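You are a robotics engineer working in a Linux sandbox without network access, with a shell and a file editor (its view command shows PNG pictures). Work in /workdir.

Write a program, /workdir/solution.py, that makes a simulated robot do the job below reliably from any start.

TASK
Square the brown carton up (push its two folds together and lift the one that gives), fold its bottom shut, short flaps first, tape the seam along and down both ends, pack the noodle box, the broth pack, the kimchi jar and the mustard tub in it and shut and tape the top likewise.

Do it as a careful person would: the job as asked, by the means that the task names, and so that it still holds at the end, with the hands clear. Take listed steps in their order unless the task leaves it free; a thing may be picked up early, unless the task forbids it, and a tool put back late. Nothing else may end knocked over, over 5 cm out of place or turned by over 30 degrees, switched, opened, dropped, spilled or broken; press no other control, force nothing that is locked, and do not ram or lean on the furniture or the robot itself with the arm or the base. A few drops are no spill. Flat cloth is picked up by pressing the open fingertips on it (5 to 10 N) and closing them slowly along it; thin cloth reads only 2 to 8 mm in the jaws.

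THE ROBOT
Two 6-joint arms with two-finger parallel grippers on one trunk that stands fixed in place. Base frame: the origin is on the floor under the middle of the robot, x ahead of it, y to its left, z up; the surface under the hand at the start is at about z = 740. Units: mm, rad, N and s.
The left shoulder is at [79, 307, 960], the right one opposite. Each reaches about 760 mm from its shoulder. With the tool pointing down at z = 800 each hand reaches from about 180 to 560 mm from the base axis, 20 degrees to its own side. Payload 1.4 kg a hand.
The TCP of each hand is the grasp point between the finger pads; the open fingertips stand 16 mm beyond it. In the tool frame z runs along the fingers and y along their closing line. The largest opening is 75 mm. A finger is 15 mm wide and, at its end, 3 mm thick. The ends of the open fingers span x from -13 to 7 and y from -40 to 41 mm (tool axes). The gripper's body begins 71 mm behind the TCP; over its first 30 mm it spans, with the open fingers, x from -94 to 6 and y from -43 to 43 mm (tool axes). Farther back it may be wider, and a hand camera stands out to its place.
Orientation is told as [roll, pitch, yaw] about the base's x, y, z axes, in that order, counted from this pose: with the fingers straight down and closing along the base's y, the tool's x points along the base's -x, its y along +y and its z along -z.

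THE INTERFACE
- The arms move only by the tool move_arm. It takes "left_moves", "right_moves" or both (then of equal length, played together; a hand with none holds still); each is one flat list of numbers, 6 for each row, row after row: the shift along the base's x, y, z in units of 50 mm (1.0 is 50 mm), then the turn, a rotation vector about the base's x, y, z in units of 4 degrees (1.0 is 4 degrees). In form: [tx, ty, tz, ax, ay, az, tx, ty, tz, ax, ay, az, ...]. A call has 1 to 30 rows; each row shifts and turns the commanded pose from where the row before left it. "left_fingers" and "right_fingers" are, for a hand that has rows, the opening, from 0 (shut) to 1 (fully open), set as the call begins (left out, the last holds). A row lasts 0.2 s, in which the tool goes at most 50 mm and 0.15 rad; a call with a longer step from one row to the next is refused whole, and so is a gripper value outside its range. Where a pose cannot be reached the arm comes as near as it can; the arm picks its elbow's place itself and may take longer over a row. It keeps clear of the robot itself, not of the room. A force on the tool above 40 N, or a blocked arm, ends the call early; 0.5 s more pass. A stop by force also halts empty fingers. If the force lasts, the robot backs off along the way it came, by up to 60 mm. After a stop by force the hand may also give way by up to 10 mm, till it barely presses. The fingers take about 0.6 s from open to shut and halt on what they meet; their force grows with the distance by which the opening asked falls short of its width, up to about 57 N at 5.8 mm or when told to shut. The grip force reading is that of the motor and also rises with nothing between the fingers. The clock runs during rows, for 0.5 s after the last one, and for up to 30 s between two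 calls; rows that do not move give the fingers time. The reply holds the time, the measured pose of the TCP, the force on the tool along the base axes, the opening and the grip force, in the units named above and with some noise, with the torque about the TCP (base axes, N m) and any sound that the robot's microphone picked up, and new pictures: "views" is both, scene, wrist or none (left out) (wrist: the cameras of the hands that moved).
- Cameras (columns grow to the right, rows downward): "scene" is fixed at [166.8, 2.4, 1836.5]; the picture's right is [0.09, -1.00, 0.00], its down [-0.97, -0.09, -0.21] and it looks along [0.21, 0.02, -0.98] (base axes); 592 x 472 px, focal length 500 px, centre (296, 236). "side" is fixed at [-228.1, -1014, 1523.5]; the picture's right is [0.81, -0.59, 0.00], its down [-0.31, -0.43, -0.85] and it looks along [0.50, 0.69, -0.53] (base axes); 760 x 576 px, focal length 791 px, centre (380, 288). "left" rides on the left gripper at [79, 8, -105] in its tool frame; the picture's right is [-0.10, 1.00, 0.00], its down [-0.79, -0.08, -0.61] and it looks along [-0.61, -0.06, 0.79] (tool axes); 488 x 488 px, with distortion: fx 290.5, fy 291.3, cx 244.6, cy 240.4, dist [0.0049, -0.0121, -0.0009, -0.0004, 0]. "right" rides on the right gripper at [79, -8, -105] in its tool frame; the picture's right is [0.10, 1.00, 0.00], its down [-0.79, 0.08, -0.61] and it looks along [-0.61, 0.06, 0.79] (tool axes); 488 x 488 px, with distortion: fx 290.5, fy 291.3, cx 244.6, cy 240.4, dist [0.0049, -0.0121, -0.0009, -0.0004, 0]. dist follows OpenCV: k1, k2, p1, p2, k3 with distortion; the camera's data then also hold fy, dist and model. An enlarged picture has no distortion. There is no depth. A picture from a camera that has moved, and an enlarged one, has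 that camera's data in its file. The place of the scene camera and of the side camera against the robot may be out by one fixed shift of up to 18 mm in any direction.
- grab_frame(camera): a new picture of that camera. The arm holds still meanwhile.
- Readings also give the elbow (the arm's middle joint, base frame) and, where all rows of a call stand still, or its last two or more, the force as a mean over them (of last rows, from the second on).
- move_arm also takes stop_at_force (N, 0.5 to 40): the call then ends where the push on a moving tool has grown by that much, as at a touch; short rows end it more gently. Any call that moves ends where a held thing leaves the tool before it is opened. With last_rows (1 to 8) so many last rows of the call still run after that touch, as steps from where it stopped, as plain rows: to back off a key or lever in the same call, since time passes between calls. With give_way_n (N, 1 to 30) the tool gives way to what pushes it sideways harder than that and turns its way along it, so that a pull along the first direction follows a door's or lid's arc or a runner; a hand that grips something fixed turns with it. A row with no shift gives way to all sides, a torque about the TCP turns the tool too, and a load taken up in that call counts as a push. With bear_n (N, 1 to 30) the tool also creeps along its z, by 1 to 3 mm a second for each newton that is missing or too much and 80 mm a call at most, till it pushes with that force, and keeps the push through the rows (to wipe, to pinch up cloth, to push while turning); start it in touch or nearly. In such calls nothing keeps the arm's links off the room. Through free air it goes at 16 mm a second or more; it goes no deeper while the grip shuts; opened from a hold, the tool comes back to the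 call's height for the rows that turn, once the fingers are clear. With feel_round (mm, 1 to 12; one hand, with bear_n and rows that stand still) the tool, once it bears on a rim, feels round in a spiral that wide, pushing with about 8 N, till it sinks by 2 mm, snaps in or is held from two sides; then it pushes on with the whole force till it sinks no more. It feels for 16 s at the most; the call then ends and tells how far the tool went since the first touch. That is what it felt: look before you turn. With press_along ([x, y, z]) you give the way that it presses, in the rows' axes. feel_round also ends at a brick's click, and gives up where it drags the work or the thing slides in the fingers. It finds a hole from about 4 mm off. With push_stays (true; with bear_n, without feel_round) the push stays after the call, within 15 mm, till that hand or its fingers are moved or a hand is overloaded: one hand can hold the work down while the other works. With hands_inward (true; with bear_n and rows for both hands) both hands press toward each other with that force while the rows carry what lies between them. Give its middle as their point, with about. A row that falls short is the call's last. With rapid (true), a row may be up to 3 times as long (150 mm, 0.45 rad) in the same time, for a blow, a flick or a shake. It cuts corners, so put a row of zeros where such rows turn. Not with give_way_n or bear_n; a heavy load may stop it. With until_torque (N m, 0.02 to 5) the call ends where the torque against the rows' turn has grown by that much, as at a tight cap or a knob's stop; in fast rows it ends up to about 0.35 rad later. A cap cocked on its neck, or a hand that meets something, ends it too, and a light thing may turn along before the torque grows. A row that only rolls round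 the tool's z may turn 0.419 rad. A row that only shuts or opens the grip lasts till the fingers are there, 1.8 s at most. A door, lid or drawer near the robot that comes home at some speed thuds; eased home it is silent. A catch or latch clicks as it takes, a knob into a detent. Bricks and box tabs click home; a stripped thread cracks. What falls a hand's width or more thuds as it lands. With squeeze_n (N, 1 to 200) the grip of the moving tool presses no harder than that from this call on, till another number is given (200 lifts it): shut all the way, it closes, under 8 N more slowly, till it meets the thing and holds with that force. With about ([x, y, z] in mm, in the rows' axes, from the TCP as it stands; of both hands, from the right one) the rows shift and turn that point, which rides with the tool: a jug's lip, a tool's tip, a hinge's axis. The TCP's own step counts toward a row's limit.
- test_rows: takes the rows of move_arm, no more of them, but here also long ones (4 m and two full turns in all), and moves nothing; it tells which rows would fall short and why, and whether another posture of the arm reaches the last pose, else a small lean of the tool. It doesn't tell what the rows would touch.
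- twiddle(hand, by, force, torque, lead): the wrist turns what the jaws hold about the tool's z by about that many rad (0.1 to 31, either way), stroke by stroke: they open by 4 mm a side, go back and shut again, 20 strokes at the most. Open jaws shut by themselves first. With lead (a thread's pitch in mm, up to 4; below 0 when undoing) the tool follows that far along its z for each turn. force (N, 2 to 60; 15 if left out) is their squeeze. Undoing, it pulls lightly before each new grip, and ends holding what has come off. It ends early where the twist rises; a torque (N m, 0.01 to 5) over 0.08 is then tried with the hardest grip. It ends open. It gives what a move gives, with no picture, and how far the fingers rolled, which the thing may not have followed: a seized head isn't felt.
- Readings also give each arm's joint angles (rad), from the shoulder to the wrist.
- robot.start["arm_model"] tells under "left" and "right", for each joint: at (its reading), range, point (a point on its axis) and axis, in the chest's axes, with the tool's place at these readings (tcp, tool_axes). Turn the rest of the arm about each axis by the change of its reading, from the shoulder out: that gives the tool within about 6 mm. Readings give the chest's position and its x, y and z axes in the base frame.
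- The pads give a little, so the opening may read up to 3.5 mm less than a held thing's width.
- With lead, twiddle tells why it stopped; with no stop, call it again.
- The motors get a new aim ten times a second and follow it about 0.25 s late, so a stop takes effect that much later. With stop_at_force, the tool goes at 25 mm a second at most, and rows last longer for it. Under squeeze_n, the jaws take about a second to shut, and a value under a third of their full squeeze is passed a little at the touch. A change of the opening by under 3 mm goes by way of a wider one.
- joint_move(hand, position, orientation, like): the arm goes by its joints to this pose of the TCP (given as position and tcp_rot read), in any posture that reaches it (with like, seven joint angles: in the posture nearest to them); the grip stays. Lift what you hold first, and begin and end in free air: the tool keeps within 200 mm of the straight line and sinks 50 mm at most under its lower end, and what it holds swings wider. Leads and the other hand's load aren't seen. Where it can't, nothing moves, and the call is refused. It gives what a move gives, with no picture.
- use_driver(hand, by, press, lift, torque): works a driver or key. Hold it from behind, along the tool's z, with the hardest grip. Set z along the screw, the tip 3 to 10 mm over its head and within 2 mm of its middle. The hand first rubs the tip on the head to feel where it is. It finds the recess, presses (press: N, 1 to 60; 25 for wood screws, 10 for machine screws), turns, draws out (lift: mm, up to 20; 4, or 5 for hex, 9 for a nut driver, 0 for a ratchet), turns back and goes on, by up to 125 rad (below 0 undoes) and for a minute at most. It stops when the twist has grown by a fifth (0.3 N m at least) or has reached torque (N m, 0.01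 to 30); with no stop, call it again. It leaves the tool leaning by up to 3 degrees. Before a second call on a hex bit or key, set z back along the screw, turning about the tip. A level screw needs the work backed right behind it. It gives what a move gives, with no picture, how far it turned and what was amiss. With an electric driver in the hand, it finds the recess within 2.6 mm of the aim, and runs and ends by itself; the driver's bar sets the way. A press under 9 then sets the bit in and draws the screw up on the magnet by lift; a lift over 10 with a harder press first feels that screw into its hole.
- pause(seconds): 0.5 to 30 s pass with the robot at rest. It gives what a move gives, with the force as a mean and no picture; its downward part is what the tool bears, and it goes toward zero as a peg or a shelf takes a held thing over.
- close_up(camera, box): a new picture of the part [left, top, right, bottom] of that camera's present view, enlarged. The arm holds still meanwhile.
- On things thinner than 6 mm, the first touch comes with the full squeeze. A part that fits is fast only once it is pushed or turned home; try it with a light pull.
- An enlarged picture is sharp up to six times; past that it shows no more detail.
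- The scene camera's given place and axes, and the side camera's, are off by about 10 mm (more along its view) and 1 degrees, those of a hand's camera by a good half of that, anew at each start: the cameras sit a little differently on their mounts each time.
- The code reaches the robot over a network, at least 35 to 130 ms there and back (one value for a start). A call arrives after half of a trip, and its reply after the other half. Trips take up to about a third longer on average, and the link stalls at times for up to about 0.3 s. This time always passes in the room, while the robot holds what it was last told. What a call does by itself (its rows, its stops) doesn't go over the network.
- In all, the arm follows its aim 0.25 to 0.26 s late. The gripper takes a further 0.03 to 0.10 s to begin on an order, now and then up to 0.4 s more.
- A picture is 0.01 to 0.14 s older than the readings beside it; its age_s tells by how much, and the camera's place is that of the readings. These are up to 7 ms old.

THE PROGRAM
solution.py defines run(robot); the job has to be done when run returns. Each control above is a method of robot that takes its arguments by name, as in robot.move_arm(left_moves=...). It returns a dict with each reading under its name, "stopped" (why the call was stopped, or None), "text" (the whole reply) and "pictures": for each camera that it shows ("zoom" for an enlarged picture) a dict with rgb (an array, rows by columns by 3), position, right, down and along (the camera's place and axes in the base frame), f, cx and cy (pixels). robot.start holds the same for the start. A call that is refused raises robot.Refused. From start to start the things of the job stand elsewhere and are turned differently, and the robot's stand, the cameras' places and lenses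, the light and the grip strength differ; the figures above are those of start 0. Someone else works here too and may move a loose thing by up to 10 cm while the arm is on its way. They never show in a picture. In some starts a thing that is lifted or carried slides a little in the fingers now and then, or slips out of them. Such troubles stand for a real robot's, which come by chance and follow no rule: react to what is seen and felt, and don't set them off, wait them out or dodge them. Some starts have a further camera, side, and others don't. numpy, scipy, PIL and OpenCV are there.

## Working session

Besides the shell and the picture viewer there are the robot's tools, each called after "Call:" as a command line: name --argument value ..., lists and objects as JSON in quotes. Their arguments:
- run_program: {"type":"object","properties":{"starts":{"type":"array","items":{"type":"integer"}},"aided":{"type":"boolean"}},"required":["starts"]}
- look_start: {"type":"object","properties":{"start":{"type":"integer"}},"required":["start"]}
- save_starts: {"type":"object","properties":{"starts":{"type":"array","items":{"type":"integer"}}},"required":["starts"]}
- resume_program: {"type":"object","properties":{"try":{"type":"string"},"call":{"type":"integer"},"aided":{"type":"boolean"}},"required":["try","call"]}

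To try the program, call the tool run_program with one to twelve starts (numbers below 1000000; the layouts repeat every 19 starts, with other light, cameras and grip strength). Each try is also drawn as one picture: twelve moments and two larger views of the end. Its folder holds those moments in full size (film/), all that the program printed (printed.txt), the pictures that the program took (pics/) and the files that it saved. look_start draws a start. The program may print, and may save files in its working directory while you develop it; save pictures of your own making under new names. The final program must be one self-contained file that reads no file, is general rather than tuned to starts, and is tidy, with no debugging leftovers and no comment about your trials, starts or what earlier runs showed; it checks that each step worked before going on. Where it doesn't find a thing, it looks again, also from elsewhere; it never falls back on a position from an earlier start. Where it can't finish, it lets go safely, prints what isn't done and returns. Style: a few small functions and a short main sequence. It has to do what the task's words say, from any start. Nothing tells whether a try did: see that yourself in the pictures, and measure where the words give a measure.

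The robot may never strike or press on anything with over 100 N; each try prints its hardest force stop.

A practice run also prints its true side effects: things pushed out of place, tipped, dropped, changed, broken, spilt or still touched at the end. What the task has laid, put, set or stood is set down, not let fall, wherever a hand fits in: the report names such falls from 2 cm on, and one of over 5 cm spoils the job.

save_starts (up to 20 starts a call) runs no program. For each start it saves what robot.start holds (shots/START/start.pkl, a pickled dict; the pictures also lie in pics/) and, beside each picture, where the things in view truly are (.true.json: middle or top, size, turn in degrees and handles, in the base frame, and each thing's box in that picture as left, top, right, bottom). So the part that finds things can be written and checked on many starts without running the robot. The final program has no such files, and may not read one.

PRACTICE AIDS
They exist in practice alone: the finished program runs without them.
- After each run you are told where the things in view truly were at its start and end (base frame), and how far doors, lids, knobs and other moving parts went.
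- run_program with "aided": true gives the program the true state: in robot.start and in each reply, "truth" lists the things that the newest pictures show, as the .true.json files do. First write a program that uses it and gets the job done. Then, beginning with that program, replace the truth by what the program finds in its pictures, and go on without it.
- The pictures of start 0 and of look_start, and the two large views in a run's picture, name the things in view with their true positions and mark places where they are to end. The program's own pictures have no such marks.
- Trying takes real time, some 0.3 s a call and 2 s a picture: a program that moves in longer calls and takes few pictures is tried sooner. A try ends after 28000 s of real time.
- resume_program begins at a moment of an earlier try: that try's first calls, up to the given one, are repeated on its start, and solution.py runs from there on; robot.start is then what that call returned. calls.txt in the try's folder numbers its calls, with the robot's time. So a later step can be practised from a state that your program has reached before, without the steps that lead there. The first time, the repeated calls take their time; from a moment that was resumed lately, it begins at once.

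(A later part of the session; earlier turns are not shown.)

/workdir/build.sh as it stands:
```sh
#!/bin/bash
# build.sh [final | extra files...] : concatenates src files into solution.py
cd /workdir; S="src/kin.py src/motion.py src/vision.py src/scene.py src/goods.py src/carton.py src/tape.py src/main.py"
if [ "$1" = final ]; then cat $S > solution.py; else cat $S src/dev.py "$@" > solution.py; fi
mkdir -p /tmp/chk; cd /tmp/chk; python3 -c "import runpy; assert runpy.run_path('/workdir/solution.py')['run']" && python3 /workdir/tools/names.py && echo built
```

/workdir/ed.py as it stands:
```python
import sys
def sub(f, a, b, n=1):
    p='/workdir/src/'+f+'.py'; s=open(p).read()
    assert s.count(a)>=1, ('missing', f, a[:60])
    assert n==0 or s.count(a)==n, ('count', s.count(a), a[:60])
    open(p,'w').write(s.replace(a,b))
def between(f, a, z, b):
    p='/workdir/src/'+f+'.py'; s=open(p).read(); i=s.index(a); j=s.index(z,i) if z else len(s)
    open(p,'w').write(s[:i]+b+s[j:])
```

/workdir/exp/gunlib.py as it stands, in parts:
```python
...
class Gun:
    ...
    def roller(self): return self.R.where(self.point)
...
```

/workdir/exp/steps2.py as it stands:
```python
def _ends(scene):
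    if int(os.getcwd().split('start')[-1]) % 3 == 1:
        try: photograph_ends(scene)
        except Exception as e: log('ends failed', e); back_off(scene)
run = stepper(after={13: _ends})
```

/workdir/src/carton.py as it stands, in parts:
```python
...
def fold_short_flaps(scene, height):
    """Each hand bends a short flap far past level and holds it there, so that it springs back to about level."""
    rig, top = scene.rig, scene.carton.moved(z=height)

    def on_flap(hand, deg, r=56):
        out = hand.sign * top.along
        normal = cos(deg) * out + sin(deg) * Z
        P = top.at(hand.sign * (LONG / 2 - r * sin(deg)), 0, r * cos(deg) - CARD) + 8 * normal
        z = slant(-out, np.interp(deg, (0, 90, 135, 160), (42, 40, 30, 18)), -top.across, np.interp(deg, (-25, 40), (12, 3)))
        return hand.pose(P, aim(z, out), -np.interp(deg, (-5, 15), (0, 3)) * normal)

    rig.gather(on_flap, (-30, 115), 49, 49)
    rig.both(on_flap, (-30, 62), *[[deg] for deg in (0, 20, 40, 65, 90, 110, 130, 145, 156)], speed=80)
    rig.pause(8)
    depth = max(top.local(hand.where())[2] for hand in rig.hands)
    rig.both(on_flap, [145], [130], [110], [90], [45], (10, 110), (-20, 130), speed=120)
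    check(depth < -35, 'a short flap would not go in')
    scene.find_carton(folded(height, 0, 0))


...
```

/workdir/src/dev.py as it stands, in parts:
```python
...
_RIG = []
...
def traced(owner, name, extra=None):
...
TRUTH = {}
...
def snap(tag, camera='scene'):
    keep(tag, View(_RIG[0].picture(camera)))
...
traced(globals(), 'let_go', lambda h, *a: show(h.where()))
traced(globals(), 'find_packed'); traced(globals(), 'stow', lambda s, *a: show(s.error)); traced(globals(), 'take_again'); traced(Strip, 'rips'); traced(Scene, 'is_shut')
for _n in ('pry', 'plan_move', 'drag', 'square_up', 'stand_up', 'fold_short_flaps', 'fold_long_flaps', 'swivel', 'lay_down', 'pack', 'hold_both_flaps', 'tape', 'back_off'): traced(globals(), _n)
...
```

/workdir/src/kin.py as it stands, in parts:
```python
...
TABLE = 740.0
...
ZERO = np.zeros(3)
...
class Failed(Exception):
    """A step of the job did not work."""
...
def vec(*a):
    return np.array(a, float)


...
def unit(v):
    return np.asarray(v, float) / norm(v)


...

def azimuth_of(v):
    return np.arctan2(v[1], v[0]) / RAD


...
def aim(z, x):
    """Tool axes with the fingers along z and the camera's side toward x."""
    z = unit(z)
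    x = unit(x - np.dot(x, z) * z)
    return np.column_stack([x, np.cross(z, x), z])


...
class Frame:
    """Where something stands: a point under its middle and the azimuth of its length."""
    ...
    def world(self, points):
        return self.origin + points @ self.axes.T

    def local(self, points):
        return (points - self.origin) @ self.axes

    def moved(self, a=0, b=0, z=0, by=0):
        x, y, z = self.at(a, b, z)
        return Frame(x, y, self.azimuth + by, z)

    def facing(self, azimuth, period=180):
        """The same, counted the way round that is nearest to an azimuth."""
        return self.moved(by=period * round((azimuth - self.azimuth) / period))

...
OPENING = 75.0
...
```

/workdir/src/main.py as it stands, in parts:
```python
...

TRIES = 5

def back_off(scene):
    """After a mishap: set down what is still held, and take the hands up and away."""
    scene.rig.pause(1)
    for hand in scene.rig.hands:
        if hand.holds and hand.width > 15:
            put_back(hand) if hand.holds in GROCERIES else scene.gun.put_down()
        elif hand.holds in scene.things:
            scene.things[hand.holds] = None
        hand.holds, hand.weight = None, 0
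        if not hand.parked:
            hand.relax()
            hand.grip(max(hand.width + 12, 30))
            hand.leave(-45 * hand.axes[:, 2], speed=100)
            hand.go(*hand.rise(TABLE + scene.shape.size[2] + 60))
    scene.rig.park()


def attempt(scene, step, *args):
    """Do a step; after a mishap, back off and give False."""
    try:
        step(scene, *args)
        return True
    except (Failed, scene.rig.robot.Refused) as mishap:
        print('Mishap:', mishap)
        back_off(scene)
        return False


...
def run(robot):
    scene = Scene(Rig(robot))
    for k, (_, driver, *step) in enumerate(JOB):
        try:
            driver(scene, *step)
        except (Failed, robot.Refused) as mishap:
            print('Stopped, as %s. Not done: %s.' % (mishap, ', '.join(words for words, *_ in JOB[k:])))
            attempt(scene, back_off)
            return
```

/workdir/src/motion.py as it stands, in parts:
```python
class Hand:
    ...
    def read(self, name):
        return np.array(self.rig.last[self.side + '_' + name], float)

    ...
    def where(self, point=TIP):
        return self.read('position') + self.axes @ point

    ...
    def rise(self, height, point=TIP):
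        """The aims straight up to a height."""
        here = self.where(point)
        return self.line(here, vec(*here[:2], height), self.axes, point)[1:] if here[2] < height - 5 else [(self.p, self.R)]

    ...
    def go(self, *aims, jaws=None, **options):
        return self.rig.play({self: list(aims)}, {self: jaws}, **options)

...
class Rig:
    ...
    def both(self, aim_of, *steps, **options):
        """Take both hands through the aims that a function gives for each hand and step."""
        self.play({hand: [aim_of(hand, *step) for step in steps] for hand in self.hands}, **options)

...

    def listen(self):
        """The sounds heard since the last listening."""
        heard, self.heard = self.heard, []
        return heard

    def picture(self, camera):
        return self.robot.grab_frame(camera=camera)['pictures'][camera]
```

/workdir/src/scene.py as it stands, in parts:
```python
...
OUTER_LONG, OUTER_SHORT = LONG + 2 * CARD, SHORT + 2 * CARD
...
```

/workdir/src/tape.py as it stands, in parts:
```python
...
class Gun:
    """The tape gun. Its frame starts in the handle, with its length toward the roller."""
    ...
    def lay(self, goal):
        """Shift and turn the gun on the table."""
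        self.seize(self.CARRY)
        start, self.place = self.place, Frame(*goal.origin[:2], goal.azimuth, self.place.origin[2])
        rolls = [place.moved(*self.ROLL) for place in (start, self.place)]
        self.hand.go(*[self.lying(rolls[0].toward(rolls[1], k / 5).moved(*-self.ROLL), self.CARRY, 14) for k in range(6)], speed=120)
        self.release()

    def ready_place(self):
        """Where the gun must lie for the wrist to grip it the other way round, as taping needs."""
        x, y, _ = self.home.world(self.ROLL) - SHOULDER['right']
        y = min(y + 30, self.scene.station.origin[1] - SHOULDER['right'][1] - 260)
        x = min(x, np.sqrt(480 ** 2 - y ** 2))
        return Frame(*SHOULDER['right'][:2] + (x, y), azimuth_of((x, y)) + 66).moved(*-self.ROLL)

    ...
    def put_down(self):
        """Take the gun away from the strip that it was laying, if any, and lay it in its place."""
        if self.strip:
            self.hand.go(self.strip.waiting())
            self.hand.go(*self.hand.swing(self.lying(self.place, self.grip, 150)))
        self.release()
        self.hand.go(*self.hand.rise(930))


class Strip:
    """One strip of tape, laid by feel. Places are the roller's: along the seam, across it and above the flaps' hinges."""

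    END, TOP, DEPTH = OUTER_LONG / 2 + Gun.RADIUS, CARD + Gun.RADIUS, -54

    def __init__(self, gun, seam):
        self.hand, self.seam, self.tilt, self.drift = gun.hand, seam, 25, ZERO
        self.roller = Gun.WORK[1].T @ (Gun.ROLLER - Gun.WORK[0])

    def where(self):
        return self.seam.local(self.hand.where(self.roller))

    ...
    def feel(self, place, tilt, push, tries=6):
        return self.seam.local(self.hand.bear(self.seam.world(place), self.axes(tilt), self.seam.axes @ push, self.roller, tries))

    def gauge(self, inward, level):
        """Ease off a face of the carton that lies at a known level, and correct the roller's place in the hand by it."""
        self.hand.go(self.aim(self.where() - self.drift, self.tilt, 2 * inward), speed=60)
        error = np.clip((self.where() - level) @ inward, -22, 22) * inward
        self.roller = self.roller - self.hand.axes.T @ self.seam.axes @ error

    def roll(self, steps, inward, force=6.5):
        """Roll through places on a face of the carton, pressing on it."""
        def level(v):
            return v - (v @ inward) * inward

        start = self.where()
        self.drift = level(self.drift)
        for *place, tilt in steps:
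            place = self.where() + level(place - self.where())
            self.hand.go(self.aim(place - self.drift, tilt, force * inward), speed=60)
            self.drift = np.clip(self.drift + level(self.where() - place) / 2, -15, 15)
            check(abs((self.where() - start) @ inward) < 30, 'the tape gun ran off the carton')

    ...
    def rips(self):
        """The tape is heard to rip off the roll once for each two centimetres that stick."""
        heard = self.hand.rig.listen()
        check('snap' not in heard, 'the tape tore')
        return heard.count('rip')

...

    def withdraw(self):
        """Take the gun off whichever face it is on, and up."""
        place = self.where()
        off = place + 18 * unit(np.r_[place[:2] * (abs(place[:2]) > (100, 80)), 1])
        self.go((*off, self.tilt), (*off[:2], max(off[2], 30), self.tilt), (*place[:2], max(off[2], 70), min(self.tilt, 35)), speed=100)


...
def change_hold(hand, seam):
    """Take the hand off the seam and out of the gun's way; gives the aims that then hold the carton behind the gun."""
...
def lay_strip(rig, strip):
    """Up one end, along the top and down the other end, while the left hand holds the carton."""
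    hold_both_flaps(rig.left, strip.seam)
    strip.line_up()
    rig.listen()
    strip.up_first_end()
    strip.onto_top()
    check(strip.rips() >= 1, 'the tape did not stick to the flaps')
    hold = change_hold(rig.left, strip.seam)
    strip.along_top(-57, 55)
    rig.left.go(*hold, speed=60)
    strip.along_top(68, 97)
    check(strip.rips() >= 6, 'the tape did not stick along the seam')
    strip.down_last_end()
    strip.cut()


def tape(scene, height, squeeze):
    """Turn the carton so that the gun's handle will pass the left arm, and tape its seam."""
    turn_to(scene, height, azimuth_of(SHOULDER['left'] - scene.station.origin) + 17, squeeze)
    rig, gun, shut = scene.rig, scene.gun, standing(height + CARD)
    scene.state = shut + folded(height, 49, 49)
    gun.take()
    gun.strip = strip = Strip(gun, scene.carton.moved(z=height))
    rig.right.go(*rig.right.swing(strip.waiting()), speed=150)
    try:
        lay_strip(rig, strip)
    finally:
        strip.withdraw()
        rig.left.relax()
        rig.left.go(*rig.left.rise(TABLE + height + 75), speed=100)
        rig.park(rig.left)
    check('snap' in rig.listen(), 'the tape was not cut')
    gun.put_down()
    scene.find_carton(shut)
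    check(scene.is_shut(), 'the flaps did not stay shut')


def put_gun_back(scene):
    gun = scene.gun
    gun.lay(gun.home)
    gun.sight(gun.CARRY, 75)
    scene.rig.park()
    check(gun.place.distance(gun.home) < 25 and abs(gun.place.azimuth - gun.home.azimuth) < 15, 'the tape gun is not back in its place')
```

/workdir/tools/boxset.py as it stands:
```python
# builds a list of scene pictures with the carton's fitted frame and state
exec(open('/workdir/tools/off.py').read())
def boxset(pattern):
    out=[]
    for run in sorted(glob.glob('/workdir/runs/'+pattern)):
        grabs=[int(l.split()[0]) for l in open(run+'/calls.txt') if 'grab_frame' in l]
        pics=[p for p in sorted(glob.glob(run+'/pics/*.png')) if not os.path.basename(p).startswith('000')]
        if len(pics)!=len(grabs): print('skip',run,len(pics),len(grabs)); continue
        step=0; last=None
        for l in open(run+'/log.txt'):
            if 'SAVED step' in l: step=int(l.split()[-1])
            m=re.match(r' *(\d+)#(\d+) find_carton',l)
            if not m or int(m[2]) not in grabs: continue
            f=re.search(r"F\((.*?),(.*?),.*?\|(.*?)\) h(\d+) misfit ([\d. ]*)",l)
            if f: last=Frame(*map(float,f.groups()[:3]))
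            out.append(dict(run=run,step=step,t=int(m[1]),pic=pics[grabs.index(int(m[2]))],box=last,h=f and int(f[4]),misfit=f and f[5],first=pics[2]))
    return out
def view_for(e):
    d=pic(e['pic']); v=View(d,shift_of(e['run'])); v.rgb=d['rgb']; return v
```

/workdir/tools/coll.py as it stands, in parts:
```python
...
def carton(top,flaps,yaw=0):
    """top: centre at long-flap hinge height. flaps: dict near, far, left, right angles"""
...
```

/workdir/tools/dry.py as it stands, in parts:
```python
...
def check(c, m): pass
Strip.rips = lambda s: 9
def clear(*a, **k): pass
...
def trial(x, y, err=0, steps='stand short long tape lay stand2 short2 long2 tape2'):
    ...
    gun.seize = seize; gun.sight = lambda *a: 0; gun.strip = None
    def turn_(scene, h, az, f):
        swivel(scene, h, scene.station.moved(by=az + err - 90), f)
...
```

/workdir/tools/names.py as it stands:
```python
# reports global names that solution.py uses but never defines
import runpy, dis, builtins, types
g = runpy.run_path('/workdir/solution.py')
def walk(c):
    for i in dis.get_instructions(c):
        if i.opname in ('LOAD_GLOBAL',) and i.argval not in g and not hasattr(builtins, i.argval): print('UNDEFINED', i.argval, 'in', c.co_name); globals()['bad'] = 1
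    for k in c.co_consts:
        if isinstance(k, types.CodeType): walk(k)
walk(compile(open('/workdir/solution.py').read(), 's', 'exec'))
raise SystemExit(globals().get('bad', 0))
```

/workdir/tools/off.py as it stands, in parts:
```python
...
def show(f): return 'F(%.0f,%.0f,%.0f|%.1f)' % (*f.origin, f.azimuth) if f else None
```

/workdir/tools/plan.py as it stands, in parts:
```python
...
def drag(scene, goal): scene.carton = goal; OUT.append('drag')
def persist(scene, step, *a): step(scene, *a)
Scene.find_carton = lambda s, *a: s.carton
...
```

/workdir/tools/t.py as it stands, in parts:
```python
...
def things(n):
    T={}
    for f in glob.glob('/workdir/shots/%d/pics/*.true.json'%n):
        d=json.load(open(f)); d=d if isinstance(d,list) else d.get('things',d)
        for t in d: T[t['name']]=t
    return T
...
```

```bash
cd /workdir && cat > /tmp/e1.py <<'EOF'
exec(open('/workdir/ed.py').read())
sub('tape', 'CARD + Gun.RADIUS, -54', 'CARD + Gun.RADIUS, -48')
sub('tape', """        self.hand, self.seam, self.tilt, self.drift = gun.hand, seam, 25, ZERO
""", """        self.hand, self.seam, self.tilt, self.drift = gun.hand, seam, 25, ZERO
        self.rips, self.attached = 0, False
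""")
between('tape', '    def roll(self, steps, inward', '    def withdraw(self):', '''    def listen(self):
        """The tape rips off the roll once for each two centimetres that stick; True where it was heard to snap."""
        heard = [sound for sound in self.hand.rig.listen() if sound in ('rip', 'snap')]
        self.rips += heard.count('rip')
        self.attached = heard[-1] == 'rip' if heard else self.attached
        return 'snap' in heard

    def roll(self, steps, inward, force):
        """Roll through places on a face of the carton, pressing on it."""
        start = self.where()
        self.drift = level(self.drift, inward)
        for *place, tilt in steps:
            place = self.where() + level(place - self.where(), inward)
            self.hand.go(self.aim(place - self.drift, tilt, force * inward), speed=60)
            self.drift = np.clip(self.drift + level(self.where() - place, inward) / 2, -15, 15)
            check(abs((self.where() - start) @ inward) < 30, 'the tape gun ran off the carton')
            check(not self.listen() or self.where()[2] < -30, 'the tape tore')

    def stick(self, steps, inward, force, enough):
        """Roll till enough tape has stuck, if need be again a little to either side."""
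        for sidestep in (0, 9, -18):
            if sidestep:
                *first, tilt = steps[0]
                off, self.seam = self.where() - 14 * inward, self.seam.moved(b=sidestep)
                self.go((*off - self.drift, self.tilt), (*off + level(first - off, inward) - self.drift, tilt))
                self.roll(steps[:1], inward, force)
            self.roll(steps, inward, force)
            if self.rips >= enough:
                self.rips = 0
                return
        raise Failed('the tape did not stick')

    def line_up(self):
        """Find the seam: touch the top beside it, and then the long wall twice with the end of the roller."""
        self.go((-72, 52, 75, 18), (-72, 52, 42, 18), speed=180)
        self.feel(vec(-72, 52, 28), 18, -6 * Z)
        self.gauge(-Z, self.TOP * Z)
        touches, beside = [], 150
        self.go((-72, 52, 35, 18), (-72, beside, 35, 20), speed=180)
        for along in (-72, 55):
            self.go((along, beside, -18, 20), speed=200)
            touches.append(self.feel(vec(along, beside - 16, -18), 20, -2.5 * Y, 5))
            beside = touches[-1][1] + 26
            self.go((along, beside, -18, 20))
        wall = Frame(*self.seam.world(np.mean(touches, 0))[:2], self.seam.azimuth + azimuth_of(touches[1] - touches[0]), self.seam.origin[2])
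        self.seam = wall.moved(wall.local(self.seam.origin)[0], -Gun.HALF_WIDTH - OUTER_SHORT / 2)

    def up_first_end(self):
        self.go((-165, 125, -18, 12), (-165, 0, self.DEPTH, 10), speed=180)
        self.feel(vec(-140, 0, self.DEPTH), 10, 2.5 * X)
        self.stick([(0, 0, z, 10) for z in (self.DEPTH, *np.linspace(self.DEPTH + 1, -9, 5))], X, 6.5, 2)
        self.gauge(X, -self.END * X)

    def onto_top(self):
        self.go((-130, 0, -5, 10), (-128, 0, 26, 14), (-99, 0, 26, 18), (-99, 0, 15, 18))
        self.drift = ZERO
        self.along_top(-99, -99, -86, -72, enough=2)

    def along_top(self, *places, enough=1):
        self.stick([(along, 0, 0, np.interp(along, (-30, 55), (18, 43))) for along in places], -Z, 6.5, enough)

    def down_last_end(self):
        self.gauge(-Z, self.TOP * Z)
        self.go((103, 0, 26, 47), (143, 0, 26, 50), (143, 0, -19, 50))
        self.drift = np.clip(self.where() - (143, 0, -19), -10, 10)
        self.feel(vec(126, 0, -19) - self.drift, 50, -1.5 * X, 5)
        self.roll([(0, 0, -19, 50)], -X, 3.5)
        self.stick([(0, 0, z, 50) for z in (*np.linspace(-19, self.DEPTH, 4), self.DEPTH)], -X, 6, 2)

    def cut(self):
        """Tip the gun onto its blade till the tape is heard to snap."""
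        for tilt in (44, 36, 28, 20):
            if self.attached:
                self.roll([(0, 0, self.DEPTH, tilt)], -X, 4)

''')
between('tape', "    check(strip.rips() >= 1", "    strip.down_last_end()", '''    hold = change_hold(rig.left, strip.seam)
    for first in (-57, -15, 27):
        strip.along_top(first, first + 14, first + 28)
    rig.left.go(*hold, speed=60)
    strip.along_top(68, 82, 97)
''')
sub('tape', "rig.left.rise(TABLE + height + 75), speed=100)", "rig.left.rise(TABLE + height + 75), jaws=OPENING, speed=100)")
sub('tape', """    check('snap' in rig.listen(), 'the tape was not cut')
    gun.put_down()
""", """    check(strip.listen() or not strip.attached, 'the tape was not cut')
    persist(scene, put_gun_aside)
""")
sub('tape', "def put_gun_back(scene):", '''def put_gun_aside(scene):
    gun = scene.gun
    gun.put_down() if gun.hand.holds else gun.lay(gun.ready_place())


def put_gun_back(scene):''')
sub('tape', '''        self.hand.go(*self.hand.rise(930))
''', '''        self.hand.go(*self.hand.rise(930))

    def fell(self):
        """The gun has left the fingers, and will be looked for below where it was."""
        self.place = Frame(*self.hand.where(self.hand.centre)[:2], self.place.azimuth).moved(*-self.WEIGHT_AT[:2])
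''')
sub('kin', "def azimuth_of(v):", '''def level(v, normal):
    """The part of a vector that lies square to a unit normal."""
    return v - (v @ normal) * normal


def azimuth_of(v):''')
sub('kin', "    x = unit(x - np.dot(x, z) * z)", "    x = unit(level(x, z))")
sub('carton', "    rig.both(on_flap, (-30, 62), *[[deg] for deg in (0, 20, 40, 65, 90, 110, 130, 145, 156)], speed=80)\n",
 "    rig.both(on_flap, (-30, 62), [0], [20], [40], [65], [90], speed=80)\n    rig.both(on_flap, [110], [130], [145], [156], stop_at_force=22)\n")
sub('main', 'TRIES = 5', 'TRIES = 6')
sub('main', """            scene.things[hand.holds] = None
""", """            scene.things[hand.holds] = None
        elif hand.holds == 'tape gun':
            scene.gun.fell()
""")
between('main', 'def attempt(scene', 'def persist(', '''def worked(scene, step, *args):
    try:
        step(scene, *args)
        return True
    except (Failed, scene.rig.robot.Refused) as mishap:
        print('Mishap:', mishap)
        return False


def attempt(scene, step, *args):
    """Do a step; after a mishap, back off and give False."""
    if worked(scene, step, *args):
        return True
    check(any(worked(scene, back_off) for _ in range(4)), 'the hands could not back off')
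    return False


''')
sub('main', "            attempt(scene, back_off)\n            return", "            worked(scene, back_off)\n            return")
sub('dev', "traced(globals(), 'find_packed'); traced(globals(), 'stow', lambda s, *a: show(s.error)); traced(globals(), 'take_again'); traced(Strip, 'rips'); traced(Scene, 'is_shut')",
"""def _packed_truth(scene, name):
    T = _RIG[0].robot.seen or TRUTH; t = T.get(name) or TRUTH.get(name)
    if not t or 'front wall' not in TRUTH or 'back wall' not in TRUTH: return ''
    c = (vec(*TRUTH['front wall']['centre']) + TRUTH['back wall']['centre']) / 2; d = vec(*TRUTH['back wall']['centre']) - TRUTH['front wall']['centre']
    box = Frame(*c[:2], azimuth_of(d) + 90).facing(90); seen = _find_packed(scene, name)
    return 'local %s TRUE %s yaw %s tilt %s' % (seen is not None and show(scene.carton.local(seen)), show(box.local(vec(*t['centre']))), t['yaw'], t['tilt'])
_find_packed = find_packed
traced(globals(), 'find_packed', _packed_truth); traced(globals(), 'stow', lambda s, n: show(s.errors[n])); traced(globals(), 'take_again'); traced(Strip, 'stick', lambda s, *a: show(s.seam)); traced(Scene, 'is_shut')""")
EOF
python3 /tmp/e1.py && grep -n "level" src/*.py | head -20 && sed -i 's/^Strip.rips = lambda s: 9/def _listen(s): s.rips = 9; s.attached = True; return False\nStrip.listen = _listen/; s/def turn_(scene, h, az, f):/def turn_(scene, h, az, f, leeway=0):/' tools/dry.py && cat tools/off.py && ./build.sh exp/steps2.py
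```

```text
src/carton.py:155:    """Each hand bends a short flap far past level and holds it there, so that it springs back to about level."""
src/carton.py:176:    """Each hand in turn bends a long flap down to level, so that it stays leaning in, while the other backs the carton up."""
src/kin.py:53:def level(v, normal):
src/kin.py:73:    x = unit(level(x, z))
src/kin.py:78:    """Straight down, leaned toward one level direction and then about it toward another."""
src/scene.py:42:DROOP = vec(9, -8, 0)  # how far the tips of level hands hang back from their readings
src/tape.py:125:    def gauge(self, inward, level):
src/tape.py:126:        """Ease off a face of the carton that lies at a known level, and correct the roller's place in the hand by it."""
src/tape.py:128:        error = np.clip((self.where() - level) @ inward, -22, 22) * inward
src/tape.py:141:        self.drift = level(self.drift, inward)
src/tape.py:143:            place = self.where() + level(place - self.where(), inward)
src/tape.py:145:            self.drift = np.clip(self.drift + level(self.where() - place, inward) / 2, -15, 15)
src/tape.py:155:                self.go((*off - self.drift, self.tilt), (*off + level(first - off, inward) - self.drift, tilt))
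# offline helpers: exec solution sources without dev part
import sys, os, json, glob, re, pickle
import numpy as np, cv2
from PIL import Image
_src = ''.join(open('/workdir/src/%s.py' % n).read() for n in 'kin motion vision scene goods carton tape main'.split())
exec(compile(_src, 'sol', 'exec'))
np.set_printoptions(precision=1, suppress=True, linewidth=200)
def pic(path):
    d = json.load(open(path[:-4] + '.json')); d = {k: np.array(v) if isinstance(v, list) else v for k, v in d.items()}
    d['rgb'] = np.array(Image.open(path).convert('RGB')); return d
def shift_of(run):
    m = re.findall(r'place_camera.*?\[(.*?)\]', open(run + '/log.txt').read())
    return vec(*map(float, m[-1].split()))
def view_of(run, k=-1, cam='scene', shift=None):
    p = sorted(glob.glob(run + '/pics/*%s.png' % cam))[k]; d = pic(p)
    v = View(d, (shift_of(run) if shift is None else shift) if cam == 'scene' else ZERO)
    v.rgb = d['rgb'] if d.get('dist') is None else cv2.undistort(d['rgb'], v.lens, np.array(d['dist'], float)); return v
def draw(v, shape, f, mask=None, half=130, scale=2):
    im = v.rgb[..., ::-1].copy()
    if mask: im = (im * (0.35 + 0.65 * v.masks[mask][..., None]) + 60 * v.masks[mask][..., None]).clip(0, 255).astype(np.uint8)
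    im = cv2.resize(im, None, fx=scale, fy=scale)
    for u in v.project(v.outline([f.world(p) for p in shape.parts])[0]): cv2.circle(im, (int((u[0] + .5) * scale), int((u[1] + .5) * scale)), 1, (255, 0, 255), -1)
    c = (v.project(f.at(z=shape.size[2] / 2)) * scale).astype(int); h = half * scale
    im = cv2.copyMakeBorder(im, h, h, h, h, cv2.BORDER_CONSTANT)
    return im[c[1]:c[1] + 2 * h, c[0]:c[0] + 2 * h]
def montage(ims, cols, out='/workdir/view/a.png'):
    ims = ims + [ims[0] * 0] * (-len(ims) % cols)
    cv2.imwrite(out, np.vstack([np.hstack(ims[i:i + cols]) for i in range(0, len(ims), cols)]))
def show(f): return 'F(%.0f,%.0f,%.0f|%.1f)' % (*f.origin, f.azimuth) if f else None
built
```

```bash
cd /workdir && python3 - <<'EOF'
exec(open('/workdir/ed.py').read())
sub('tape', "def gauge(self, inward, level):", "def gauge(self, inward, face):")
sub('tape', "that lies at a known level, and", "whose place is known, and")
sub('tape', "np.clip((self.where() - level) @ inward", "np.clip((self.where() - face) @ inward")
EOF
./build.sh exp/steps2.py && time python3 tools/dry.py 2>&1 | cut -c1-260
```

```text
built
(370, -190, -4) 141
  short   fold_short_flaps:11 r 10° J6; fold_short_flaps:12 r 6° J6; fold_short_flaps:16 r 12° J4
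  tape    tape:7 r 8° J4
  short2  fold_short_flaps:11 r 9° J6; fold_short_flaps:12 r 6° J6; fold_short_flaps:16 r 7° J6
  tape2   tape:7 r 8° J4
(370, -190, 4) 141
  short   fold_short_flaps:11 r 10° J6; fold_short_flaps:12 r 6° J6; fold_short_flaps:16 r 12° J4
  tape    tape:7 r 12° J4
  short2  fold_short_flaps:11 r 9° J6; fold_short_flaps:12 r 6° J6; fold_short_flaps:16 r 7° J6
  tape2   tape:7 r 12° J4; stick:8 r 7° J3
(400, -170, -4) 145
  short   fold_short_flaps:11 r 6° J4; fold_short_flaps:16 r 9° J4
  long    fold_long_flaps:23 l 5° J3; fold_long_flaps:17 l 6° J3; fold_long_flaps:22 l 7° J3
  short2  fold_short_flaps:11 r 5° J6
(400, -170, 4) 145
  short   fold_short_flaps:11 r 6° J4; fold_short_flaps:16 r 9° J4
  tape    swivel:14 r 5° J3; tape:7 r 7° J4
  lay     swivel:12 r 5° J3
  short2  fold_short_flaps:11 r 5° J6
  tape2   tape:7 r 7° J4; stick:8 r 6° J4; down_last_end:1 r 7° J4
(430, -147, -4) 149
  short   fold_short_flaps:16 r 6° J4
  long    fold_long_flaps:15 l 6° J3; fold_long_flaps:17 l 10° J3; fold_long_flaps:23 l 8° J3; fold_long_flaps:18 l 6° J3; fold_long_flaps:22 l 10° J3; fold_long_flaps:25 l 5° J3
  tape    swivel:14 r 6° J3
  lay     swivel:12 r 6° J3
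  long2   fold_long_flaps:23 l 4° J3; fold_long_flaps:17 l 7° J3; fold_long_flaps:22 l 7° J3
(430, -147, 4) 149
  short   fold_short_flaps:16 r 6° J4
  tape    swivel:14 r 10° J3; withdraw:4 r 6° J3
  lay     swivel:12 r 10° J3
  tape2   stick:8 r 7° J4; down_last_end:1 r 9° J4
(400, -100, -4) 149

(400, -100, 4) 149
  tape2   down_last_end:1 r 4° J4
[14, 20, 21]
real	0m19.100s
user	0m19.190s
sys	0m0.095s
```

```bash
cd /workdir && time timeout 500 python3 tools/plan.py 2>&1 | cut -c1-200
```

```text
0 071_start38 F(400,-170,740|90.0) noo>500,156(0) mus>548,84(3 13s) kim>296,120(0 14s) bro>296,300(0 5s) drag | noo>392,36(0) ; bro>404,60(0) ; ; mus>428,84(0 4s) mus>428,84(0) FAILED cannot grip must
1 071_start39 F(400,-161,740|90.0) mus>452,180(0) kim>452,264(0 5s) bro>452,348(0) drag | noo>296,12(0) ; bro>248,72(0) ; kim>368,48(0 6s) ; mus>392,48(0 4s) ;
2 071_start21 F(400,-170,740|90.0) noo>488,144(0) bro>260,96(0) kim>368,84(0 9s) drag | noo>284,0(0 4s) ; ; ; mus>428,72(3 9s) ;
3 069_start22 F(400,-170,740|90.0) kim>404,120(0) noo>284,120(0 4s) drag | ; bro>344,72(0) ; kim>392,108(0) ; mus>404,96(0 4s) ;
4 067_start23 F(400,-170,740|90.0) noo>404,120(0) mus>284,156(0 8s) drag | noo>344,84(0) ; bro>440,48(9) ; kim>380,120(0 5s) ; ;
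5 071_start43 F(400,-151,740|90.0) bro>296,144(0) mus>500,288(0 4s) drag | noo>380,48(0) ; ; kim>428,72(3 5s) ; mus>404,96(0 5s) ;
6 071_start25 F(400,-121,740|90.0) bro>296,180(0) drag | noo>368,84(0) ; bro>296,168(0) ; kim>392,108(2 6s) ; mus>368,132(0 6s) ;
7 070_start26 F(400,-170,740|90.0) kim>488,180(0) bro>524,252(0 3s) drag | noo>356,84(0) ; bro>356,72(0) ; kim>404,96(0) ; mus>416,84(0 5s) ;
8 068_start27 F(400,-87,740|90.0) kim>368,276(0) noo>488,288(3 4s) drag | noo>356,144(1) noo>320,144(0) ; bro>296,108(1) bro>296,108(0) ; kim>284,180(0) ; mus>248,192(0) ;
9 071_start28 F(400,-170,740|90.0) bro>308,132(0) kim>500,204(0 6s) drag | noo>440,60(0) ; bro>308,108(0) ; kim>404,96(0 5s) ; mus>440,72(3 9s) ;
10 071_start29 F(400,-170,740|90.0) noo>368,120(0) kim>512,252(0 9s) drag | noo>368,120(0) ; bro>380,48(3) bro>380,48(0) ; kim>380,120(0 4s) ; mus>428,84(0 4s) ;
11 068_start30 F(384,-181,740|90.0) noo>296,108(0) kim>452,84(0 5s) bro>476,228(0) drag | ; bro>368,96(0) ; kim>428,72(0) ; mus>380,120(0) ;
12 071_start31 F(430,-146,740|90.0) kim>356,144(0) mus>500,132(5 5s) noo>572,192(0 4s) drag | kim>344,336(0 7s) mus>344,168(0 7s) noo>416,60(3 4s) mus>536,168(0 5s) noo>404,72(3 3s) ; bro>392,96(9) ; 
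13 071_start32 F(400,-170,740|90.0) bro>488,240(0) drag | noo>392,36(0) ; bro>320,96(0) ; kim>428,60(3 3s) ; mus>428,72(0 5s) ;
real	8m20.013s
user	8m19.803s
sys	0m0.202s
```

```bash
cd /workdir && ./build.sh exp/steps2.py; ls runs | tail -3; df -h /workdir | tail -1
```

```text
built
071_start39
071_start43
072_start33
/dev/vda        252G  4.2G   77G   6% /
```

Call:
run_program --starts '[44,45,46,47,48,49,50,51,52,57]' --aided true

```text
start 44: the program ran to its end; ended at 1114 s after 521 calls; force stops 0; side effects: none; picture: runs/073_start44/film.png
truly, at the start (base frame, mm): brown carton middle [396.0, -35.0, 742.0], turned -90.0 degrees; noodle box middle [411.0, 259.0, 757.0], turned -8.0 degrees; brown carton inside top [346.0, -35.0, 818.0], turned -90.0 degrees; broth pack middle [429.0, 158.0, 772.0], turned -113.0 degrees; kimchi jar middle [604.0, 205.0, 770.0], turned -64.0 degrees; mustard tub middle [568.0, 332.0, 760.0], turned -113.0 degrees; brown carton front bottom flap middle [302.0, -35.0, 742.0], turned to 0.0 degrees (shut 90.0, open 0.0); brown carton left bottom flap middle [306.0, 0.0, 748.0], turned to 0.0 degrees (shut 90.0, open 0.0); brown carton back bottom flap middle [301.0, -185.0, 751.0], turned to 0.0 degrees (shut 90.0, open 0.0); brown carton left wall middle [396.0, 0.0, 748.0], turned to 2.0 degrees (shut 90.0, open 0.0); brown carton right bottom flap middle [305.0, -220.0, 744.0], turned to -0.0 degrees (shut 90.0, open 0.0); brown carton back wall middle [395.0, -185.0, 751.0], turned to 178.0 degrees (shut 90.0, open 0.0); brown carton right wall middle [395.0, -221.0, 744.0], turned to 2.0 degrees (shut 90.0, open 0.0); splash pan middle [375.0, 410.0, 749.0], turned -78.0 degrees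; brown carton left top flap middle [486.0, -1.0, 748.0], turned to 0.0 degrees (shut 90.0, open 0.0); brown carton front top flap middle [490.0, -36.0, 742.0], turned to 0.0 degrees (shut 90.0, open 0.0)
truly, at the end (base frame, mm): brown carton middle [440.0, -57.0, 797.0], turned -31.0 degrees; noodle box middle [402.0, -99.0, 764.0], turned 148.0 degrees; brown carton inside top [401.0, -123.0, 748.0], turned -31.0 degrees; broth pack middle [380.0, -158.0, 775.0], turned 153.0 degrees; kimchi jar middle [410.0, -110.0, 811.0], turned -73.0 degrees; mustard tub middle [384.0, -154.0, 827.0], turned 8.0 degrees; kimchi pot middle [165.0, -745.0, 763.0], turned -90.0 degrees; pickled radish pot middle [255.0, -745.0, 763.0], turned -90.0 degrees; splash pan middle [375.0, 410.0, 749.0], turned -78.0 degrees; bean sprout pot middle [345.0, -745.0, 763.0], turned -90.0 degrees; black bean pot middle [165.0, -835.0, 763.0], turned -90.0 degrees; seaweed pot middle [255.0, -835.0, 763.0], turned -90.0 degrees; spinach pot middle [345.0, -835.0, 763.0], turned -90.0 degrees; brown carton back wall middle [363.0, -190.0, 797.0], turned to 90.7 degrees (shut 90.0, open 0.0); red tape gun middle [487.0, -382.0, 769.0], turned -1.0 degrees
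truly, parts that move: brown carton front bottom flap turns from 90 (shut) to 0 (open) degrees: 0 at the start, -4.3 to 90.8 on the way, 90 at the end; brown carton left bottom flap turns from 90 (shut) to 0 (open) degrees: 0 at the start, 0 to 147.9 on the way, 89.7 at the end; brown carton back bottom flap turns from 90 (shut) to 0 (open) degrees: 0 at the start, -27.9 to 90.8 on the way, 90 at the end; brown carton left wall turns from 90 (shut) to 0 (open) degrees: 2 at the start, 2 to 135 on the way, 89.3 at the end; brown carton right bottom flap turns from 90 (shut) to 0 (open) degrees: -0 at the start, -0 to 161.1 on the way, 89.7 at the end; brown carton back wall turns from 90 (shut) to 0 (open) degrees: 178 at the start, 45 to 178 on the way, 90.7 at the end; brown carton right wall turns from 90 (shut) to 0 (open) degrees: 2 at the start, 2 to 135 on the way, 89.3 at the end; brown carton left top flap turns from 90 (shut) to 0 (open) degrees: 0 at the start, -1.5 to 152.2 on the way, 95.9 at the end

start 45: the program ran to its end; ended at 1335 s after 666 calls; force stops 0; side effects: none; picture: runs/073_start45/film.png
truly, at the start (base frame, mm): brown carton middle [450.0, -175.0, 742.0], turned -90.0 degrees; noodle box middle [385.0, 100.0, 757.0], turned -2.0 degrees; brown carton inside top [400.0, -175.0, 818.0], turned -90.0 degrees; broth pack middle [310.0, -22.0, 772.0], turned 151.0 degrees; kimchi jar middle [523.0, 57.0, 770.0], turned 16.0 degrees; mustard tub middle [563.0, 163.0, 760.0], turned 17.0 degrees; brown carton back bottom flap middle [356.0, -325.0, 751.0], turned to 0.0 degrees (shut 90.0, open 0.0); tie ring middle [358.0, 435.0, 746.0], turned -45.0 degrees; brown carton back wall middle [450.0, -325.0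, 751.0], turned to 178.0 degrees (shut 90.0, open 0.0); brown carton front bottom flap middle [356.0, -175.0, 742.0], turned to 0.0 degrees (shut 90.0, open 0.0); brown carton left bottom flap middle [360.0, -140.0, 748.0], turned to 0.0 degrees (shut 90.0, open 0.0); brown carton left wall middle [450.0, -140.0, 748.0], turned to 2.0 degrees (shut 90.0, open 0.0); splash pan middle [375.0, 260.0, 749.0], turned -78.0 degrees; brown carton back top flap middle [544.0, -325.0, 751.0], turned to 0.0 degrees (shut 90.0, open 0.0); brown carton front top flap middle [544.0, -175.0, 742.0], turned to 0.0 degrees (shut 90.0, open 0.0); brown carton left top flap middle [540.0, -140.0, 748.0], turned to 0.0 degrees (shut 90.0, open 0.0)
truly, at the end (base frame, mm): brown carton middle [475.0, -116.0, 797.0], turned -42.0 degrees; noodle box middle [439.0, -162.0, 764.0], turned 138.0 degrees; brown carton inside top [424.0, -174.0, 748.0], turned -42.0 degrees; broth pack middle [398.0, -208.0, 775.0], turned 140.0 degrees; kimchi jar middle [440.0, -158.0, 811.0], turned -4.0 degrees; mustard tub middle [404.0, -200.0, 827.0], turned -86.0 degrees; tie ring middle [358.0, 435.0, 746.0], turned -45.0 degrees; red tape gun middle [459.0, -552.0, 769.0], turned 6.0 degrees; brown carton back wall middle [378.0, -235.0, 797.0], turned to 92.5 degrees (shut 90.0, open 0.0); splash pan middle [375.0, 260.0, 749.0], turned -78.0 degrees; brown carton back top flap middle [404.0, -207.0, 853.0], turned to 90.3 degrees (shut 90.0, open 0.0)
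truly, parts that move: brown carton back bottom flap turns from 90 (shut) to 0 (open) degrees: 0 at the start, -35.1 to 90.5 on the way, 90 at the end; brown carton back wall turns from 90 (shut) to 0 (open) degrees: 178 at the start, 45 to 178 on the way, 92.5 at the end; brown carton front bottom flap turns from 90 (shut) to 0 (open) degrees: 0 at the start, -1.4 to 90.5 on the way, 90.1 at the end; brown carton left bottom flap turns from 90 (shut) to 0 (open) degrees: 0 at the start, 0 to 161.4 on the way, 89.7 at the end; brown carton left wall turns from 90 (shut) to 0 (open) degrees: 2 at the start, 2 to 135 on the way, 87.5 at the end; brown carton back top flap turns from 90 (shut) to 0 (open) degrees: 0 at the start, -0.4 to 90.5 on the way, 90.3 at the end; brown carton front top flap turns from 90 (shut) to 0 (open) degrees: 0 at the start, -35.9 to 90.5 on the way, 90.5 at the end; brown carton left top flap turns from 90 (shut) to 0 (open) degrees: 0 at the start, 0 to 160.9 on the way, 97.1 at the end
Mishap: stopped in row 10 (left hand): the held thing left the tool; the commanded pose is now the measured one
Mishap: the tape tore
Mishap: stopped in row 1 (right hand): the held thing left the tool; the commanded pose is now the measured one
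Mishap: the tape gun is not where it was

start 46: the program ran to its end; ended at 281 s after 112 calls; force stops 0; side effects: none; picture: runs/073_start46/film.png
truly, at the start (base frame, mm): brown carton middle [305.0, -16.0, 742.0], turned -78.0 degrees; noodle box middle [541.0, 230.0, 757.0], turned -3.0 degrees; brown carton inside top [256.0, -26.0, 818.0], turned -78.0 degrees; broth pack middle [497.0, 374.0, 772.0], turned 140.0 degrees; kimchi jar middle [381.0, 232.0, 770.0], turned -80.0 degrees; mustard tub middle [249.0, 254.0, 760.0], turned 129.0 degrees; brown carton left wall middle [297.0, 19.0, 748.0], turned to 2.0 degrees (shut 90.0, open 0.0); brown carton left bottom flap middle [209.0, 0.0, 748.0], turned to 0.0 degrees (shut 90.0, open 0.0); brown carton front bottom flap middle [213.0, -35.0, 742.0], turned to 0.0 degrees (shut 90.0, open 0.0); brown carton left top flap middle [385.0, 38.0, 748.0], turned to 0.0 degrees (shut 90.0, open 0.0); brown carton front top flap middle [396.0, 4.0, 742.0], turned to 0.0 degrees (shut 90.0, open 0.0); splash pan middle [325.0, 410.0, 749.0], turned -78.0 degrees; brown carton back wall middle [336.0, -162.0, 751.0], turned to 178.0 degrees (shut 90.0, open 0.0); brown carton back bottom flap middle [245.0, -182.0, 751.0], turned to 0.0 degrees (shut 90.0, open 0.0); brown carton back top flap middle [428.0, -142.0, 751.0], turned to 0.0 degrees (shut 90.0, open 0.0); brown carton right wall middle [344.0, -197.0, 744.0], turned to 2.0 degrees (shut 90.0, open 0.0)
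truly, at the end (base frame, mm): noodle box middle [541.0, 230.0, 757.0], turned -3.0 degrees; brown carton inside top [256.0, -26.0, 818.0], turned -78.0 degrees; broth pack middle [497.0, 374.0, 772.0], turned 140.0 degrees; kimchi jar middle [443.0, 314.0, 770.0], turned -79.0 degrees; mustard tub middle [249.0, 254.0, 760.0], turned 129.0 degrees; tie ring middle [308.0, 585.0, 746.0], turned -45.0 degrees; splash pan middle [325.0, 410.0, 749.0], turned -78.0 degrees; pickled radish pot middle [205.0, -745.0, 763.0], turned -90.0 degrees; kimchi pot middle [115.0, -745.0, 763.0], turned -90.0 degrees; bean sprout pot middle [295.0, -745.0, 763.0], turned -90.0 degrees; red tape gun middle [410.0, -370.0, 769.0], turned 8.0 degrees; seaweed pot middle [205.0, -835.0, 763.0], turned -90.0 degrees; black bean pot middle [115.0, -835.0, 763.0], turned -90.0 degrees; cup washer foot middle [485.0, 535.0, 759.0], turned -90.0 degrees; spinach pot middle [295.0, -835.0, 763.0], turned -90.0 degrees; brown carton right bottom flap middle [256.0, -215.0, 744.0], turned to -0.0 degrees (shut 90.0, open 0.0)
truly, parts that move: brown carton left wall turns from 90 (shut) to 0 (open) degrees: 2 at the start, 2 to 2 on the way, 2 at the end; brown carton left bottom flap turns from 90 (shut) to 0 (open) degrees: 0 at the start, 0 to 0 on the way, 0 at the end; brown carton front bottom flap turns from 90 (shut) to 0 (open) degrees: 0 at the start, 0 to 0 on the way, 0 at the end; brown carton left top flap turns from 90 (shut) to 0 (open) degrees: 0 at the start, 0 to 0 on the way, 0 at the end; brown carton front top flap turns from 90 (shut) to 0 (open) degrees: 0 at the start, 0 to 0 on the way, 0 at the end; brown carton back wall turns from 90 (shut) to 0 (open) degrees: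 178 at the start, 178 to 178 on the way, 178 at the end; brown carton back bottom flap turns from 90 (shut) to 0 (open) degrees: 0 at the start, 0 to 0 on the way, 0 at the end; brown carton back top flap turns from 90 (shut) to 0 (open) degrees: 0 at the start, 0 to 0 on the way, 0 at the end
Mishap: there is no room for the noodle box
Mishap: there is no room for the noodle box
Mishap: there is no room for the noodle box
Mishap: there is no room for the noodle box
Mishap: there is no room for the noodle box
Mishap: there is no room for the noodle box
Mishap: it failed 6 times
Mishap: there is no room for the noodle box
Mishap: there is no room for the noodle box
Mishap: there is no room for the noodle box
Mishap: there is no room for the noodle box
Mishap: there is no room for the noodle box
Mishap: there is no room for the noodle box
Mishap: it failed 6 times
Mishap: there is no room for the noodle box
Mishap: there is no room for the noodle box
Mishap: there is no room for the noodle box
Mishap: there is no room for the noodle box
Mishap: there is no room for the noodle box
Mishap: there is no room for the noodle box
Mishap: it failed 6 times
Mishap: there is no room for the noodle box
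Mishap: there is no room for the noodle box
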